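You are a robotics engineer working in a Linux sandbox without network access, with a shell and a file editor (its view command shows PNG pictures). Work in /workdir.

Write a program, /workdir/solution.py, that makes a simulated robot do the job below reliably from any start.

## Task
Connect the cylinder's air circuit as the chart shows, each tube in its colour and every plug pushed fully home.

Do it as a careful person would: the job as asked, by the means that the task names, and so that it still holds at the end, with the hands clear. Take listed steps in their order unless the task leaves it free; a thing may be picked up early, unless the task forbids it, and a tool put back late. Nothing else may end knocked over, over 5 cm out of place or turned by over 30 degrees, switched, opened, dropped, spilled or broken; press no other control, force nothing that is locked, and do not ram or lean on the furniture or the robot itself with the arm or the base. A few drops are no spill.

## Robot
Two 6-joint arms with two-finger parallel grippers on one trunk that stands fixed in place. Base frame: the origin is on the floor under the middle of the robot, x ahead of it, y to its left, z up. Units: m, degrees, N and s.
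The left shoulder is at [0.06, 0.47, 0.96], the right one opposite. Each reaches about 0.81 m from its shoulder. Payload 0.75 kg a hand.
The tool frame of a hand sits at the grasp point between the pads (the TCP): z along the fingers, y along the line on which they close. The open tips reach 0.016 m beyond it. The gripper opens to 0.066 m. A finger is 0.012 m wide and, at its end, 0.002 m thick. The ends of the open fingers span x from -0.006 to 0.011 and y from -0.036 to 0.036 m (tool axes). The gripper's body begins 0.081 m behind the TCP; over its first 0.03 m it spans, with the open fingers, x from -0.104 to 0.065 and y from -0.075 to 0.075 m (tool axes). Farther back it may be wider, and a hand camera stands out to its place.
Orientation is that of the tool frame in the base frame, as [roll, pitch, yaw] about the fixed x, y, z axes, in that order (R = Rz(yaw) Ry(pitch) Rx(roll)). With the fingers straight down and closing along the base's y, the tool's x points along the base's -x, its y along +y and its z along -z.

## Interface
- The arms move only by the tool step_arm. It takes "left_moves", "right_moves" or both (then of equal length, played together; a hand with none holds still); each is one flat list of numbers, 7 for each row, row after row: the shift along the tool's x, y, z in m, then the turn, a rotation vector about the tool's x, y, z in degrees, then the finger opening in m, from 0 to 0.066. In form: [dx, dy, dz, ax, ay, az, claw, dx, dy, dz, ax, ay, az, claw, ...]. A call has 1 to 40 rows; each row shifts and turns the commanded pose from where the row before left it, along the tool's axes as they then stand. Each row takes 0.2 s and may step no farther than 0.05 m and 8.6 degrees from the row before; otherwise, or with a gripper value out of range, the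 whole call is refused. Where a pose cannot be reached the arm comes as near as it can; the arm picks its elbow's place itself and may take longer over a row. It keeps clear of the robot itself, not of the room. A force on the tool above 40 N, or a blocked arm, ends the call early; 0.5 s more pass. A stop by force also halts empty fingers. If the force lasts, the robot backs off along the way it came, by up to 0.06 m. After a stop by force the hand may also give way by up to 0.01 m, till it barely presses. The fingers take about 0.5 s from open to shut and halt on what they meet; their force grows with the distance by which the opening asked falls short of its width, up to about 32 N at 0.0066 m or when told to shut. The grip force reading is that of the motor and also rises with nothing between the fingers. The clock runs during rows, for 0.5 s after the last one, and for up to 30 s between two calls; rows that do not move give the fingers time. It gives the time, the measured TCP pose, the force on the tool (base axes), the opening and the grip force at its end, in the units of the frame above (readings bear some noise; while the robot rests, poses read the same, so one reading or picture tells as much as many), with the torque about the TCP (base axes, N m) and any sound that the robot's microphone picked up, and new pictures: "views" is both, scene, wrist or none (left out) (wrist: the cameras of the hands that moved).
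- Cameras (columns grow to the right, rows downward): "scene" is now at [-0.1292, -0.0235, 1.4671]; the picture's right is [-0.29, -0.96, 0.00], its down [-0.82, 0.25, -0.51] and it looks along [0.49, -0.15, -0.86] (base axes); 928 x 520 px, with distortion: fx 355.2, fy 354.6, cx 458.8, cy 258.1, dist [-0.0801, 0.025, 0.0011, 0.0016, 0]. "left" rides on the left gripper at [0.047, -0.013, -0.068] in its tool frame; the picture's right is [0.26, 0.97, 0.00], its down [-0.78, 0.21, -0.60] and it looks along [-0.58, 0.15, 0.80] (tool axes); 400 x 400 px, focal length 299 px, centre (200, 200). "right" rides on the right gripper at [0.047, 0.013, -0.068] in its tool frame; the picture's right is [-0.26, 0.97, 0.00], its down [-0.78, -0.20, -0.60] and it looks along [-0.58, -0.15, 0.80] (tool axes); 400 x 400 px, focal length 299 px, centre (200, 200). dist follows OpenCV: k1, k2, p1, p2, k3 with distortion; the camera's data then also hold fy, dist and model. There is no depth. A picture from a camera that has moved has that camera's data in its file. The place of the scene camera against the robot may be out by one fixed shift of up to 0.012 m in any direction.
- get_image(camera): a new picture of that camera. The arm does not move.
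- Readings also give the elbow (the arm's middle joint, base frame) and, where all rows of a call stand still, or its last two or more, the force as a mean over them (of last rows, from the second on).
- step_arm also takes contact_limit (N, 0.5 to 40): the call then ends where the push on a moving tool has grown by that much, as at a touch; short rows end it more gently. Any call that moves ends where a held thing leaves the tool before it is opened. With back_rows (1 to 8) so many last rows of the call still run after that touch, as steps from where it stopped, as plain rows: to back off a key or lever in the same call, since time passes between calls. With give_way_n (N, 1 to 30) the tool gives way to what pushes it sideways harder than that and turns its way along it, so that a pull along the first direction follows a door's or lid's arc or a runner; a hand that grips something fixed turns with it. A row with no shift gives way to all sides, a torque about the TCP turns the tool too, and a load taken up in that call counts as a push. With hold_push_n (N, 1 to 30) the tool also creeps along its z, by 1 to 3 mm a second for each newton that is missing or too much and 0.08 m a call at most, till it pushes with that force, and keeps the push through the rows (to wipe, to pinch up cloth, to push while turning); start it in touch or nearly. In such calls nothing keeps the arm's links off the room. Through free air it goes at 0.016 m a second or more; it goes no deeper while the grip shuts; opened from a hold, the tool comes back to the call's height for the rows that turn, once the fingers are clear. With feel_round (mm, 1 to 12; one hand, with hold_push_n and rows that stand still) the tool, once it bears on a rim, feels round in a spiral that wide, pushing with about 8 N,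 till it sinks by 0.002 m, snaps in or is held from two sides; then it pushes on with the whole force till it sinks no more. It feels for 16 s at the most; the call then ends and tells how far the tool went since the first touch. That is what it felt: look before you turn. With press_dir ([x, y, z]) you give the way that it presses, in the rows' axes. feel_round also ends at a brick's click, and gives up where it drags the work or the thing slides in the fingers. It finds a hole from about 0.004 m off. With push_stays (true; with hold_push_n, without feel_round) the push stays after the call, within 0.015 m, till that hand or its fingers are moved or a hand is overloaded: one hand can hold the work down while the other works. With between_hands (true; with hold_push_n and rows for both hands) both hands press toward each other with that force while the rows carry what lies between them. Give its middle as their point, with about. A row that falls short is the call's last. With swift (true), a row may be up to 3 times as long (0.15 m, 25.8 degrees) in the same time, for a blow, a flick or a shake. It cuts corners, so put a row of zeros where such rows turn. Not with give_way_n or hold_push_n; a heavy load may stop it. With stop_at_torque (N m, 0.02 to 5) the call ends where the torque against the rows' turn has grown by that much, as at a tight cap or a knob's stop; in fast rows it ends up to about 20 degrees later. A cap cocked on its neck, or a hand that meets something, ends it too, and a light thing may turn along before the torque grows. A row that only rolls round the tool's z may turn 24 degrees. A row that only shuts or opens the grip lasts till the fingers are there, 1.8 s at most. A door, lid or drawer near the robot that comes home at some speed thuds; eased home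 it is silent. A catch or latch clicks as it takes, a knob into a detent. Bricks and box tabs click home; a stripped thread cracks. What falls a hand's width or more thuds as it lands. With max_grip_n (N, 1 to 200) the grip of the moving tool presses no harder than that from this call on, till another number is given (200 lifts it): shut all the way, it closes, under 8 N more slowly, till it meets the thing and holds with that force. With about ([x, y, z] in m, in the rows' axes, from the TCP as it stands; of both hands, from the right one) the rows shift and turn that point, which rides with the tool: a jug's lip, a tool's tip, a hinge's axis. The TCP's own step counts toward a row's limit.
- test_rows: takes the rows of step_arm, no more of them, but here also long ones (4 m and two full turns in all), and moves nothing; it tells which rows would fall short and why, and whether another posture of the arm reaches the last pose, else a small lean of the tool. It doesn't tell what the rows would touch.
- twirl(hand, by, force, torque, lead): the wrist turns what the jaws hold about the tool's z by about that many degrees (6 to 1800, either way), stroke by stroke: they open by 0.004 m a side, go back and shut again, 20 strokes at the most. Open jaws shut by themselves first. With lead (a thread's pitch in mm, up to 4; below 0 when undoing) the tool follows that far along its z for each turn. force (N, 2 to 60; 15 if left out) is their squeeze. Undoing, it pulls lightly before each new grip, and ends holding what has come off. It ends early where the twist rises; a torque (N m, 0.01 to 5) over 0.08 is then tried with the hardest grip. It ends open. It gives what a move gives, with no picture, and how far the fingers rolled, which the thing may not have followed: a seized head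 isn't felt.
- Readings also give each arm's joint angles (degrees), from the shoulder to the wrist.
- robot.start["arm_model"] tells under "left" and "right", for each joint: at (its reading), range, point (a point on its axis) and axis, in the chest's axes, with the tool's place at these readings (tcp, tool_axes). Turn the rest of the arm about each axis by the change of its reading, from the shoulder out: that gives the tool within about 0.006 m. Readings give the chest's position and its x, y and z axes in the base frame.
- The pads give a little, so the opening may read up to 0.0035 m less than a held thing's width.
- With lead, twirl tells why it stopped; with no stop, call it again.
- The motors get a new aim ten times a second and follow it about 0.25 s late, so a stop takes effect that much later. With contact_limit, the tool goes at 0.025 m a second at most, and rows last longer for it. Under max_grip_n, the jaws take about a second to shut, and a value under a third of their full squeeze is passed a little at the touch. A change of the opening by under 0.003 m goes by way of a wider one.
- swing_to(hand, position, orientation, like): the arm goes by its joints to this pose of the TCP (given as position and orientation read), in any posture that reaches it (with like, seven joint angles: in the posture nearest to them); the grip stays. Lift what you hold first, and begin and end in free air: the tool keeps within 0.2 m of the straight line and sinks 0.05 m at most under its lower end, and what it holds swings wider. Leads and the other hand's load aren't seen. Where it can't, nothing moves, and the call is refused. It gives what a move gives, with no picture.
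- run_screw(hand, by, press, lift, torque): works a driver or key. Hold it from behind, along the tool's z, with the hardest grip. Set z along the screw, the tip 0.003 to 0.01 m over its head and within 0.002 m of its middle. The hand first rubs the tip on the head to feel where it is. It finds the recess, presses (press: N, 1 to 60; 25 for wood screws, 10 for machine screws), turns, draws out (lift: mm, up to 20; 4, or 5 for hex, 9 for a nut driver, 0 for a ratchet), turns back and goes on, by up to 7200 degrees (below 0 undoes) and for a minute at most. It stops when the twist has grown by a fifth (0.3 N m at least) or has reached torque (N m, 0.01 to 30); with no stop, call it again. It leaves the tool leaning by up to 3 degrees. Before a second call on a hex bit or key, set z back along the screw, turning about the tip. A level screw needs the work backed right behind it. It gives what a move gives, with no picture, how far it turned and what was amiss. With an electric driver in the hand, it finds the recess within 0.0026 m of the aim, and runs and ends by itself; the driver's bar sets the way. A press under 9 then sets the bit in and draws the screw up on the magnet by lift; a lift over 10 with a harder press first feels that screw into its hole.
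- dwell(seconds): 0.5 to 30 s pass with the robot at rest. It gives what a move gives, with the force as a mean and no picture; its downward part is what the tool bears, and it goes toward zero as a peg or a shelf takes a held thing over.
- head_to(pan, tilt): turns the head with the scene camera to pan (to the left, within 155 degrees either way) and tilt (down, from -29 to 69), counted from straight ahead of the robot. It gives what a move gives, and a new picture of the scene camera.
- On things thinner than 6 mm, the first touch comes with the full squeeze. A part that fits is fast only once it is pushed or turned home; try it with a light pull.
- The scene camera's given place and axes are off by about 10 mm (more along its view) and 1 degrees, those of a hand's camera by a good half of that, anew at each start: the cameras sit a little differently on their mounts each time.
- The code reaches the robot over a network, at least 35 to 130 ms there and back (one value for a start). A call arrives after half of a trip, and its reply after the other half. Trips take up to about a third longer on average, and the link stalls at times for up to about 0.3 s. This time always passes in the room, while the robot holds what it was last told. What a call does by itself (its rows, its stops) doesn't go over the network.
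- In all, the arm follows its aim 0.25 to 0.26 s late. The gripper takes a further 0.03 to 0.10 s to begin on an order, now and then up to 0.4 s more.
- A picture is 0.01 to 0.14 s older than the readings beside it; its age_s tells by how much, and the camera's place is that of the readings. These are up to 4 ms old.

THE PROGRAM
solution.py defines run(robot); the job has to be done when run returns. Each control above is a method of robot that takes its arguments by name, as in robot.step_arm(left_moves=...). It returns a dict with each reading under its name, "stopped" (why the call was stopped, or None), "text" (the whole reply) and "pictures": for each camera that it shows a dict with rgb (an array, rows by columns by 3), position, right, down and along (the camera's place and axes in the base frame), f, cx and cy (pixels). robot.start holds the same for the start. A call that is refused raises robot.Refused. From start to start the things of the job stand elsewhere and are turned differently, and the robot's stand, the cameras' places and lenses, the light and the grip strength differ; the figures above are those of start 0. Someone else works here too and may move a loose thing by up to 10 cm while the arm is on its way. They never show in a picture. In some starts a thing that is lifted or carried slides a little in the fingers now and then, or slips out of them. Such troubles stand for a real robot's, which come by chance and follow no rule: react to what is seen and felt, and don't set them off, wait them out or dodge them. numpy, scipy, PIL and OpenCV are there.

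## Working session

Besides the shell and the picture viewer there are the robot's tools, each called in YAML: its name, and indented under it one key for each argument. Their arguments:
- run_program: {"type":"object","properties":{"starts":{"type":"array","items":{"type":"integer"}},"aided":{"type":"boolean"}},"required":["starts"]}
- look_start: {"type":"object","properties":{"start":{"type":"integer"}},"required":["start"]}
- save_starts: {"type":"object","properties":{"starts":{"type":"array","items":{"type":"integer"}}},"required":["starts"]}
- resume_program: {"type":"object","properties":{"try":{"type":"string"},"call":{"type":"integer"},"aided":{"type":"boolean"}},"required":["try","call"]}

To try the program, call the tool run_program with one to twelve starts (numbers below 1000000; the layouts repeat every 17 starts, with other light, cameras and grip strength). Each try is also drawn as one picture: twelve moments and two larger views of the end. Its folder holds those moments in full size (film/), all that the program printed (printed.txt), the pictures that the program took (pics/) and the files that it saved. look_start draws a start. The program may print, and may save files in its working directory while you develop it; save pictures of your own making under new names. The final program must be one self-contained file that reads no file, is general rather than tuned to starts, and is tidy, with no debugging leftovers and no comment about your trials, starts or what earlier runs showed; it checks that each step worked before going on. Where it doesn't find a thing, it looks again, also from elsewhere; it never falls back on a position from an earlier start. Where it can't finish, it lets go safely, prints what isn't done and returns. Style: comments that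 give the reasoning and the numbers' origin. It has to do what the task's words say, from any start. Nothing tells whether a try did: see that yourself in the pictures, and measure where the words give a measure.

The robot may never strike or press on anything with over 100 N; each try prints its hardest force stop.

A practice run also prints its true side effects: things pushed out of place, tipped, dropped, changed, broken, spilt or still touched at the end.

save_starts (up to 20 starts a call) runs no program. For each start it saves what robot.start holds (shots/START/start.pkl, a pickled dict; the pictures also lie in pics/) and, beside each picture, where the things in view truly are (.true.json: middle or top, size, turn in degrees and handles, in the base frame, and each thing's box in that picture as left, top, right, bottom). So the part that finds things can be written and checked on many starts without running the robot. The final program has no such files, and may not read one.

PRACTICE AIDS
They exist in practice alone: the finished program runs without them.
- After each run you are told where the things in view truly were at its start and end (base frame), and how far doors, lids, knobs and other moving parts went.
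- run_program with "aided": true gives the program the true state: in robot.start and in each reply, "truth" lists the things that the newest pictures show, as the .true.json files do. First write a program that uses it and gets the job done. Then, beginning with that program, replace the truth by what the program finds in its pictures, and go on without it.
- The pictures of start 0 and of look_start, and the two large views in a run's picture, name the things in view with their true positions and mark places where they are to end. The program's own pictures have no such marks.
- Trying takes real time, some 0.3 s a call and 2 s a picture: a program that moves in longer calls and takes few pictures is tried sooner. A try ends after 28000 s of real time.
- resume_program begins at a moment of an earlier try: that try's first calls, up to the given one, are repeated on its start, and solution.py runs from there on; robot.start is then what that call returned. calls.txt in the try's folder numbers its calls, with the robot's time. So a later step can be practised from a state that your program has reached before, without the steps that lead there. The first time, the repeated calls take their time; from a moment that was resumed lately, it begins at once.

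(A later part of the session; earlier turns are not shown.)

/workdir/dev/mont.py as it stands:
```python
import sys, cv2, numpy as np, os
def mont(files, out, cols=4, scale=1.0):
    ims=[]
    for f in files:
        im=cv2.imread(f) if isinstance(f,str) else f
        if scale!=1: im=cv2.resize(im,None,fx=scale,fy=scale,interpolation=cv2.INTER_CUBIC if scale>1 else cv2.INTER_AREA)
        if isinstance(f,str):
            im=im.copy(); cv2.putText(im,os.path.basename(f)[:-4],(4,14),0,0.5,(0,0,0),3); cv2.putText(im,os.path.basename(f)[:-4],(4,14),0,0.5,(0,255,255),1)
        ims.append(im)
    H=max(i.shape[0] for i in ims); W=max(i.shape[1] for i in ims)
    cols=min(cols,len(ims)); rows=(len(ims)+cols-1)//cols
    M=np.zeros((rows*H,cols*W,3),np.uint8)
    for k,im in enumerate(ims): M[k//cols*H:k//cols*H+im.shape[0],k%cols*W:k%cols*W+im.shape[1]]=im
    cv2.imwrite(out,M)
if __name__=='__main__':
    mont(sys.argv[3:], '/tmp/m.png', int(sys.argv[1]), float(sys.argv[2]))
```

```bash
cd /workdir; cat dev/parts/50_hand*
```

```text
class Hand(Arm):
    """An arm with its camera, and what it can do with a plug."""

    def __init__(self, robot, hand):
        super().__init__(robot, hand)
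        self.outward = 1 if hand == "left" else -1
        given = View(robot.start["pictures"][hand])
        self.mount = (given.place - self.place) @ self.axes, self.axes.T @ given.axes
        self.shift, self.shift_match = np.zeros(3), 0
        # How the board appears to this arm in its plugging posture: shifted by `offset`, turned by `tilt`.
        self.offset, self.tilt = np.zeros(3), np.eye(3)
        self.held = None

    def look(self, tilt=np.eye(3)):
        """A new view, with a known error of the hand's orientation taken out. Its camera also tells where the hand has settled."""
        picture = self.robot.get_image(camera=self.hand)["pictures"][self.hand]
        given = View(picture)
        self.axes = given.axes @ self.mount[1].T
        self.place = given.place - self.axes @ self.mount[0]
        self.joints = with_wrist_fixed(self.hand, self.joints, self.place)
        if self.gap > 0.06 and self.shift_match < 0.25:
            shift, match = camera_shift(given, self.place, self.axes, self.gap)
            if match > self.shift_match:
                self.shift, self.shift_match = shift, match
        given.place = self.place + tilt.T @ (given.place + given.axes @ self.shift - self.place)
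        given.axes = tilt.T @ given.axes
        return given

    def carry(self, bench, place, axes, height=0.0, step=0.04):
        """Up, across and down to a pose, crossing at `height` or as much higher as the hand needs to clear the bench."""
        for _ in range(3):
            goal = inverse(self.hand, place, axes, self.joints)
            if goal is None:
                return False
            for level in np.arange(height or min(self.place[2], place[2]), 1.15, 0.02):
                up = self.path_to(np.r_[self.place[:2], max(self.place[2], level)], self.joints, step=step)
                across = self.path_to(np.r_[place[:2], max(place[2], level)], goal, up[-1], step)
                if min(bench.clearance(self.hand, *forward(self.hand, q)[:2], self.opening) for q in across[:-1] + up[-1:]) > 0.02:
                    break
            if self.follow(up + across + self.path_to(place, goal, across[-1])):
                return True
            if self.reply["stopped"]:
                return False
        return False

    def park(self, bench):
        """Out of the scene camera's way, and of the other arm's."""
        place, axes = np.array([0.3, 0.5 * self.outward, 1.1]), leaning(-30 * self.outward, 10)
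        if np.linalg.norm(self.place - place) > 0.03:
            self.opening = 0.066 if self.place[2] > 0.9 else self.opening
            if bench:
                self.carry(bench, place, axes, 1.0, 0.048)
            self.opening = 0.066
            self.swing(inverse(self.hand, place, axes))
            self.send([self.aim])

    def survey(self, bench):
        """Learns where this arm's readings put the board, from nearly the posture in which it plugs. True if it is seen."""
        centre = bench.origin + [0.04, 0.04, 0]
        for turn in (0, 15, -15):
            azimuth = bearing(centre - SHOULDER[self.hand]) + turn
            self.carry(bench, centre - heading(azimuth) * 0.17 + UP * 0.13, leaning(azimuth, 25))
            self.robot.dwell(seconds=0.5)
            view = self.look()
            origin, tilt, count = refine_board(view, *fit_board(view, bench.origin, self.place, 0.012, 1.5)[:2], self.place)
            dbg('survey', self.hand, 'shift', mm(self.shift), '%.2f' % self.shift_match, mm(origin - bench.origin), deg(tilt), count) #D
            dbg_pic(view, 'survey', [self.place + tilt @ (origin + p - self.place) for p in PORTS.values()]) #D
            if count >= 5 and np.linalg.norm(origin - bench.origin) < 0.05:
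                self.offset, self.tilt = origin - bench.origin, tilt
                return True
        return False

    def see_held(self, view, colour, tilt=np.eye(3), shift=0.003):
        """Finds the plug between the fingers anew, in the tool frame. False if none is there."""
        axes = tilt.T @ self.axes
        middle, tip, match = fit_plug(view, colour, self.place + axes @ self.held.middle, axes @ self.held.tip, shift, 4)
        if match > 0.3:
            self.held = Plug((middle - self.place) @ axes, tip @ axes)
        dbg('  held %.2f gap %.4f' % (match, self.gap), seat_text(self.held)) #D
        return match > 0.3

    def see_lying(self, bench, colour, expected, within):
        """The plug of this colour that lies nearest to where one is expected, or None."""
        view = self.look()
        hidden = bench.fixed_colour(colour)
        found = [plug for match, plug in find_plugs(view, colour, bench, hidden) if match > 0.7]
        for plug in sorted(found, key=lambda plug: np.linalg.norm(plug.middle - expected.middle))[:3]:
            if np.linalg.norm(plug.middle - expected.middle) < within:
                middle, tip, match = fit_plug(view, colour, *plug, (0.004, 0.01, 0.004), 8)
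                dbg('  lying %.2f' % match, mm(middle - expected.middle), 'yaw %.0f->%.0f pitch %.0f' % (bearing(expected.tip), bearing(tip), np.degrees(tip[2]))) #D
                dbg_pic(view, 'lying', [middle, middle + tip * TIP, middle - tip * SLEEVE], [expected.middle]) #D
                if match > 0.25:
                    return Plug(middle, tip)
        dbg_pic(view, 'notfound', [p.middle for p in found], [expected.middle]) #D
        return None

    def pick(self, bench, colour, plug, grasp, ways):
        """Takes up a plug that the scene camera has shown. False, with the hand empty, if that fails."""
        def pose(plug):
            return grasp_pose(plug.middle, rot_z(grasp.swing) @ plug.tip, grasp.slant, grasp.roll, grasp.flipped)

        place, axes = pose(plug)
        self.opening = 0.05
        seen = self.carry(bench, place + UP * 0.07, axes, 0.95) and self.see_lying(bench, colour, plug, 0.035)
        # The scene camera tells best how far the plug lies from the board, the hand's camera how it is turned.
        grasp = seen and best_grasp(bench, Plug(plug.middle, seen.tip), [way for way in ways if way[1] == self.hand and way[3] == grasp.flipped])
        dbg('  grasp', grasp) #D
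        if not grasp:
            return False
        self.opening = GRASP_OPENING
        place, axes = pose(seen)
        seen = self.travel(place + UP * 0.02, axes) and self.see_lying(bench, colour, seen, 0.015)
        if not seen:
            return False
        self.held = Plug(*seat(grasp.slant, grasp.flipped))
        place = pose(seen)[0]
        self.settle(place + UP * 0.009, 0.001, 0.003)
        self.follow([self.nearby(place)], push=np.zeros(3))
        if self.place[2] > place[2] + 0.001 and self.force[2] < 8:
            self.follow([self.nearby(place)], push=-2 * UP)
        dbg('  down', mm(self.place - place), self.force) #D
        self.opening = 0.0
        self.send([self.aim])
        # A sleeve reads 11.5 mm between the pads, a nut 13.5.
        if 0.0102 < self.gap < 0.0145 and self.follow([self.nearby(self.place + UP * 0.025)]) and self.see_held(self.look(), colour):
            self.slant = grasp.slant
            return True
        dbg('  missed, gap', self.gap) #D
        self.let_go()
        return False

    def let_go(self):
        """Opens a little and draws the fingers back along themselves, then up."""
        self.opening, self.held = GRASP_OPENING, None
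        self.send([self.aim])
        back = self.place - self.axes[:, 2] * 0.035 + UP * 0.01
        self.follow([self.nearby(back), self.nearby(back + UP * 0.04)])

    def tip_place(self):
        return self.place + self.tilt.T @ self.axes @ (self.held.middle + self.held.tip * TIP)

    def move_tip(self, target, upright=False):
        """Brings the held plug's tip to a place close by, and with `upright` turns the plug to point straight down."""
        turn = np.cross(self.tilt.T @ self.axes @ self.held.tip, -UP) * upright
        lever = rot_about(turn) @ (self.tip_place() - self.place)
        return self.follow([self.nearby(target - lever, turn)])

    def plugging_axes(self, azimuth):
        return self.tilt @ leaning(azimuth, np.degrees(np.arctan2(self.held.tip[0], self.held.tip[2])))

    def see_port(self, bench, colour, name, spread):
        """Looks at the held plug and at the port; gives the port's place, or None."""
        view = self.look(self.tilt)
        if not self.see_held(view, colour, self.tilt, 0.002):
            return None
        port, match = fit_port(view, bench.port(name) + self.offset, spread)
        dbg('  port', name, '%.2f' % match, mm(port - bench.port(name) - self.offset), 'tip', mm(self.tip_place() - port), 'tilt', mm(self.tilt.T @ self.axes @ self.held.tip)[:2] * 0.057) #D
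        dbg_pic(view, 'port' + name, [port + heading(a) * 0.0075 for a in range(0, 360, 30)], [self.tip_place()]) #D
        if match < 0.2:
            return None
        self.offset = port - bench.port(name)
        return port

    def insert(self, bench, colour, name, azimuth, height):
        """Pushes the held plug home into a port and lets go. False, with the plug still held if it is, where that fails."""
        axes = self.plugging_axes(azimuth)
        lever = self.tilt.T @ axes @ (self.held.middle + self.held.tip * TIP)
        lookout = UP * 0.02 - heading(azimuth) * 0.02
        if not self.carry(bench, bench.port(name) + self.offset + lookout - lever, axes, height):
            return False
        for attempt in range(3):
            port = self.see_port(bench, colour, name, 0.006)
            if port is not None:
                self.move_tip(port + UP * 0.008, True)
                port = self.see_port(bench, colour, name, 0.002)
            if port is not None and self.press_home(port):
                dbg_seated(self, bench, colour, name) #D
                self.let_go()
                return True
            if self.gap < 0.009:
                return False
            self.follow([self.nearby(self.place + UP * 0.015)])
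            self.move_tip(bench.port(name) + self.offset + rot_z(30 * (-1) ** attempt) @ lookout)
        return False

    def press_home(self, port):
        """From just above a port, finds its bore and pushes the plug in. True if it snaps home."""
        lever = self.tip_place() - self.place
        self.settle(port + UP * 0.005 - lever)
        dbg('  settled', mm(self.tip_place() - port)) #D
        self.follow([self.nearby(port - UP * 0.004 - lever)], push=-1 * UP)
        dbg('  touch', mm(self.tip_place() - port), self.force) #D
        if self.tip_place()[2] > port[2] - 0.003:
            rows = {self.hand + "_moves": [0, 0, 0, 0, 0, 0, self.opening] * 5}
            self.read(self.robot.step_arm(**rows, hold_push_n=5, feel_round=4, press_dir=(-UP @ self.command[1]).tolist()))
            self.rest()
            dbg('  felt', mm(self.tip_place() - port), self.force, said(self.reply)) #D
        home = np.r_[self.place[:2], port[2] - STEM - lever[2]]
        for force in (6, 11, 16, 21):
            if "snap" in self.reply["text"]:
                break
            self.follow([self.nearby(home)], push=-force * UP)
            dbg('  push', force, mm(self.tip_place() - port), self.force) #D
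        snapped = "snap" in self.reply["text"]
        self.follow([self.nearby(self.place)], push=np.zeros(3))
        return snapped

    def lay_tail(self, bench, site, port):
        """Lifts the whole tube and sets its free end down at a site, from which it then trails toward the port."""
        landing = site.middle + site.tip * 0.03
        azimuth = bearing(landing - SHOULDER[self.hand])
        over = np.r_[(landing - heading(azimuth) * HANGS_AHEAD)[:2], TABLE + HANGS_BELOW + 0.06]
        axes = self.plugging_axes(azimuth)
        done = self.carry(bench, over, axes, over[2])
        self.robot.dwell(seconds=1.0)
        dbg_scene('hang') #D
        midway = np.r_[(landing + 0.55 * (port - landing))[:2], 0.96]
        goal = inverse(self.hand, midway, self.plugging_axes(bearing(midway - SHOULDER[self.hand])), self.joints)
        if done and goal is not None:
            down = self.path_to(over - UP * 0.07, self.joints, step=0.015)
            done = self.follow(down + self.path_to(midway, goal, down[-1], 0.02))
        return done

    def put_down(self, bench, site):
        """Lays the held plug down at a site, coming from behind so that its tube trails."""
        flipped = self.held.tip[0] < 0
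        place, axes = grasp_pose(*site, self.slant, 0, flipped)
        done = self.carry(bench, place - site.tip * 0.1 + UP * 0.12, axes, self.crossing) and self.travel(place + UP * 0.02, axes)
        if done:
            self.follow([self.nearby(place + UP * 0.004)])
            self.let_go()
        return done
```

```bash
cd /workdir; cat dev/parts/60_job* dev/devhooks.py dev/build.sh; cat dev/lib.py
```

```text
class Job:
    def __init__(self, robot):
        self.robot = robot
        self.hands = {side: Hand(robot, side) for side in SHOULDER}
        self.bench, self.scene_shift, self.scene_turn = None, np.zeros(3), np.eye(3)

    def park(self):
        for hand in self.hands.values():
            hand.park(self.bench)

    def scene(self):
        self.park()
        return View(self.robot.get_image(camera="scene")["pictures"]["scene"], self.scene_shift, self.scene_turn)

    def survey(self):
        """Finds board and chart, and brings the three cameras into agreement about them. True if that worked."""
        self.park()
        for pan, tilt in ((0, 48), (8, 42), (-8, 54)):
            view = View(self.robot.head_to(pan=pan, tilt=tilt)["pictures"]["scene"])
            origin = find_marked(view, BOARD_MARKS, (0.25, 0.65), (-0.35, 0.3), PORT_TOP, [0])[1]
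            origin, turn, match = fit_board(view, origin, view.place, 0.008, 0.8)
            if match > 0.5:
                break
        else:
            return False
        given = view.axes
        view.axes, view.place = turn.T @ given, view.place + UP * (PORT_TOP - origin[2])
        shift, origin[2] = UP * (PORT_TOP - origin[2]), PORT_TOP
        chart, yaw = find_marked(view, CHART_MARKS, origin[0] + np.array([0.12, 0.4]), origin[1] + np.array([-0.3, 0.35]), TABLE, range(-10, 11, 2))[1:]
        self.bench = Bench(origin, chart, yaw)
        for hand in self.hands.values():
            if not hand.survey(self.bench):
                return False
            hand.park(self.bench)
        # The two arms together know better where the board is than the scene camera does.
        error = np.mean([hand.offset for hand in self.hands.values()], 0) * [1, 1, 0]
        self.bench = Bench(origin + error, chart + error, yaw)
        for hand in self.hands.values():
            hand.offset -= error
        self.scene_shift, self.scene_turn = (shift + error) @ given, given.T @ view.axes
        dbg('bench', self.bench.origin.round(3), 'scene error', mm(error), [mm(h.offset) for h in self.hands.values()]) #D
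        return True

    def loose_plugs(self, colour, anchor=None):
        """Lying plugs of a colour; with `anchor`, only the one whose tube leads to that port."""
        bench, view = self.bench, self.scene()
        count = sum(name not in bench.plugged for c, *ports in CIRCUIT for name in ports if c == colour)
        found = [(match, plug) for match, plug in find_plugs(view, colour, bench, bench.fixed_colour(colour))
                 if np.all(np.abs(plug.middle - bench.origin - [0.03, 0.04, 0])[:2] < [0.28, 0.5]) and plug.middle[2] > bench.height(plug.middle)]
        plugs = [plug for match, plug in found[:count] if match > 0.4]
        dbg_pic(view, 'scene_' + colour, [p.middle + p.tip * d for p in plugs for d in (0, 0.02)], [p.middle for m, p in found[count:count + 3]]) #D
        dbg('scene', colour, *['%.2f (%d,%d) %d;' % (m, *mm(p.middle - bench.origin)[:2], bearing(p.tip)) for m, p in found[:count + 1]]) #D
        if anchor:
            plugs = [plug for plug in plugs if np.linalg.norm(plug.middle - bench.port(anchor)) < TETHER + 0.04]
            gaps = gaps_along_tube(view, colour, bench.port(anchor) + UP * 0.02, [plug.middle - plug.tip * 0.01 for plug in plugs])
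            dbg('  gaps', gaps) #D
            plugs = [plugs[gaps.argmin()]] if plugs else []
        return plugs

    def plug_in(self, hand, colour, name, height):
        azimuth = approach(self.bench, hand.hand, name, hand.slant)
        if hand.insert(self.bench, colour, name, azimuth, height):
            self.bench.plugged.add(name)
            return True
        return False

    def relocate(self, colour, plugs, sites, crossing):
        """Takes one of these plugs in any way and lays it at the best of the sites that the same grasp can reach."""
        options = []
        for plug in plugs:
            for way in CARRYING_WAYS:
                grasp = best_grasp(self.bench, plug, [way], (0, -10, 10, -20, 20))
                site = grasp and next(((cost, site) for cost, site in sites if can_grasp(self.bench, way[1], site, way[2], 0, way[3])), None)
                if site:
                    options.append((grasp.cost + site[0], plug, grasp, way, site[1]))
        if not options:
            return False
        _, plug, grasp, way, site = min(options, key=lambda option: option[0])
        dbg('relocate', grasp, mm(site.middle - self.bench.origin), round(bearing(site.tip))) #D
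        hand = self.hands[grasp.hand]
        hand.crossing = crossing
        return hand.pick(self.bench, colour, plug, grasp, [way]) and hand.put_down(self.bench, site)

    def first_end(self, colour, ports):
        bench = self.bench
        plugs, options, all_ways = self.loose_plugs(colour), [], []
        for first, second in (ports, ports[::-1]):
            ways = plugging_ways(bench, first)
            bench.plugged.add(first)
            sites = tail_sites(bench, first, plugging_ways(bench, second), 0.25)
            bench.plugged.remove(first)
            for side in SHOULDER:
                own = [way for way in ways if way[1] == side]
                site = next(((cost, site) for cost, site in sites if can_hang(side, site)), None)
                all_ways += own if site else []
                for plug in plugs if site else ():
                    grasp = best_grasp(bench, plug, own)
                    if grasp:
                        options.append((grasp.cost + site[0], plug, grasp, own, first, site[1]))
        if not options:
            strip = [Plug(np.array([bench.origin[0] - 0.16, y, TABLE + PLUG_RADIUS]), heading(a)) for y in np.arange(-0.2, 0.21, 0.04) for a in (90, -90, 110, -110)]
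            grasps = [best_grasp(bench, site, all_ways, (0,)) for site in strip]
            sites = [(grasp.cost + 20 * np.linalg.norm(site.middle - SHOULDER[grasp.hand]), site) for grasp, site in zip(grasps, strip)
                     if grasp and site.tip[1] * SHOULDER[grasp.hand][1] > 0]
            return self.relocate(colour, plugs, sorted(sites, key=lambda site: site[0]), 1.1)
        _, plug, grasp, ways, first, site = min(options, key=lambda option: option[0])
        dbg('FIRST', colour, first, grasp, mm(plug.middle - bench.origin), 'site', mm(site.middle - bench.origin), round(bearing(site.tip))) #D
        hand = self.hands[grasp.hand]
        return hand.pick(bench, colour, plug, grasp, ways) and hand.lay_tail(bench, site, bench.port(first)) and self.plug_in(hand, colour, first, 0)

    def second_end(self, colour, first, second):
        bench = self.bench
        plugs, ways = self.loose_plugs(colour, first), plugging_ways(bench, second)
        grasp = plugs and best_grasp(bench, plugs[0], ways)
        if not grasp:
            return self.relocate(colour, plugs, tail_sites(bench, first, ways, 0.26), 0.85)
        dbg('SECOND', colour, second, grasp) #D
        hand = self.hands[grasp.hand]
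        return hand.pick(bench, colour, plugs[0], grasp, ways) and self.plug_in(hand, colour, second, 0.9)

    def connect(self, colour, ports):
        for _ in range(8):
            free = [name for name in ports if name not in self.bench.plugged]
            if not free:
                return True
            if len(free) == 2:
                self.first_end(colour, ports)
            else:
                self.second_end(colour, *sorted(ports, key=free.count))
            for hand in self.hands.values():
                if hand.held:
                    hand.let_go()
        return False


def run(robot):
    job = Job(robot)
    if not job.survey():
        print("Not done: the board was not found.")
        return
    for colour, *ports in CIRCUIT:
        if not job.connect(colour, ports):
            print("Not done:", colour, "tube between", *ports)
    job.park()

# ---- development only ----
import pickle, time, os
LOG=[]
def near(r,name,p):
    c=[t for t in r.get('truth',[]) if t['name']==name]
    return min(c,key=lambda t:np.linalg.norm(np.array(t['centre'])-p)) if c else None
def plugs(r,col): return [(t['centre'],t.get('yaw'),t.get('tilt')) for t in r.get('truth',[]) if t['name']==col+' tube plug']
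def said(r): return [l for l in r['text'].split('\n') if not l.startswith(('left','right','chest','head','t:'))]
def mm(v): return (np.asarray(v)*1000).round(1)
class Spy:
    """logs every call"""
    def __init__(s,robot): s._r=robot; s.start=robot.start; s.Refused=robot.Refused; s.n=0; s.log=[]
    def __getattr__(s,name):
        f=getattr(s._r,name)
        def g(**kw):
            r=f(**kw); s.n+=1
            s.log.append((s.n,name,kw,{k:v for k,v in r.items() if k!='pictures'}))
            if r.get('stopped'): dbg('!!',name,'t',r.get('t'),'stopped:',r['stopped'],[ (r[h+'_position'],r[h+'_force'],r[h+'_joint angles']) for h in ('left','right') if h+'_moves' in kw])
            for l in r['text'].split('\n'):
                if l.startswith('heard') or 'out of reach' in l: dbg('  ',l)
            return r
        return g
    def dump(s): pickle.dump(s.log,open('log.pkl','wb'))
M14S=[(.481,-.074),(.478,-.057),(.442,-.009),(.425,.069),(.469,.039),(.39,-.018),(.388,-.09),(.378,-.085),(.37,-.005),(.37,-.084),(.46,-.005),(.424,.052),(.378,-.067),(.487,-.106),(.436,-.082),(.363,-.129),(.382,.077)]
def start_no(): return int(os.getcwd().split('start')[-1].split('_')[0])
PICS=[]
def snap(robot,cam,tag,A=None):
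    r=robot.get_image(camera=cam); p=r['pictures'][cam]
    PICS.append(dict(tag=tag,cam=cam,pic=p,truth=r.get('truth'),place=None if A is None else A.place,axes=None if A is None else A.axes,gap=None if A is None else A.gap)); return r
def dump_pics():
    for p in PICS:
        if 'rgb' in p['pic']: p['pic']=dict(p['pic']); p['pic']['png']=cv2.imencode('.png',p['pic'].pop('rgb'))[1]
    pickle.dump(PICS,open('pics.pkl','wb'))
ROBOT=None; _LOGF=None
def dbg(*a):
    global _LOGF
    if _LOGF is None: _LOGF=open('dbg.txt','w')
    print('%3d'%ROBOT.n,*a,file=_LOGF,flush=True)
def deg(R): return np.degrees(cv2.Rodrigues(R)[0].ravel()).round(1)
def seat_text(p):
    m,t=p; below=np.array([-abs(t[2])*np.sign(t[0])*np.sign(t[2]),0,abs(t[0])])
    return 'ahead %.1f deep %.1f y %.1f slant %.0f side %.0f'%(1000*(m@t-(FINGERTIP@t).max()),1000*((FINGERTIP@below).max()-m@below),m[1]*1000,np.degrees(np.arctan2(t[0],t[2])),np.degrees(t[1]))
def dbg_pic(view,tag,a=(),b=()):
    im=np.ascontiguousarray(np.clip(view.rgb,0,255).astype(np.uint8)[...,::-1])
    for pts,col in((a,(0,255,0)),(b,(255,0,255))):
        for u in view.project(np.array(pts).reshape(-1,3)):
            if np.all(np.abs(u)<5000): cv2.circle(im,tuple(np.round(u*8).astype(int)),10,col,-1,cv2.LINE_AA,3)
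    cv2.imwrite('d%03d_%s.jpg'%(ROBOT.n,tag),im,[1,92])
def dbg_scene(tag):
    if DBG_SCENES: dbg_pic(View(ROBOT.get_image(camera='scene')['pictures']['scene']),tag)
def dbg_seated(h,bench,colour,name):
    if DBG_SCENES:
        v=h.look(h.tilt); h.see_held(v,colour,h.tilt,0.002); dbg('  seated tip',mm(h.tip_place()-bench.port(name)-h.offset)); dbg_pic(v,'seated'+name,[h.tip_place()],[bench.port(name)+h.offset])
DBG_SCENES=True
_run=run
def run(robot):
    global ROBOT
    ROBOT=Spy(robot)
    try: MAIN(ROBOT)
    finally: ROBOT.dump()
MAIN=_run
#!/bin/bash
# build.sh dev [experiment.py] | build.sh
cd /workdir/dev
if [ -n "$1" ]; then cat parts/*.py devhooks.py $2 > ../solution.py; else cat parts/*.py | grep -v '#D$' > ../solution.py; fi
python3 -m py_compile ../solution.py
import glob,os,json,pickle,sys
import numpy as np, cv2
def load_parts(ns):
    for f in sorted(glob.glob('/workdir/dev/parts/*.py')): exec(compile(open(f).read(),f,'exec'),ns)
def pic(f):
    d=json.load(open(f[:-4]+'.json')); d['rgb']=cv2.imread(f)[...,::-1].copy()
    for k in ('position','right','down','along','dist'):
        if k in d: d[k]=np.array(d[k])
    return d
M14S=[(.481,-.074),(.478,-.057),(.442,-.009),(.425,.069),(.469,.039),(.39,-.018),(.388,-.09),(.378,-.085),(.37,-.005),(.37,-.084),(.46,-.005),(.424,.052),(.378,-.067),(.487,-.106),(.436,-.082),(.363,-.129),(.382,.077)]
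def pics(run):
    P=pickle.load(open('/workdir/runs/%s/pics.pkl'%run,'rb'))
    for p in P: p['pic']['rgb']=cv2.imdecode(p['pic'].pop('png'),1); p['run']=run
    return P
def bgr(p): return np.ascontiguousarray(p['rgb'][...,::-1])
def label(im,t):
    im=im.copy(); cv2.putText(im,t,(4,14),0,0.5,(0,0,0),3); cv2.putText(im,t,(4,14),0,0.5,(0,255,255),1); return im
from mont import mont
def calls(run,a,b,h):
    for n,name,kw,r in pickle.load(open('/workdir/runs/%s/log.pkl'%run,'rb')):
        if a<=n<=b: print(n,name,len(kw.get(h+'_moves',[]))//7,r.get('t'),r.get(h+'_position'),r.get(h+'_force'),r.get(h+'_finger_gap'),r.get(h+'_grip_force'),r.get(h+'_joint angles'),r.get('stopped'))

def dots(im,view,pts,col,s=1,r=1):
    for u in view.project(np.asarray(pts).reshape(-1,3)):
        if np.all(np.abs(u)<5000): cv2.circle(im,tuple(np.round(((u+0.5)*s-0.5)*8).astype(int)),int(r*8),col,-1,cv2.LINE_AA,3)
def mm(v): return (np.asarray(v)*1000).round(1)
```

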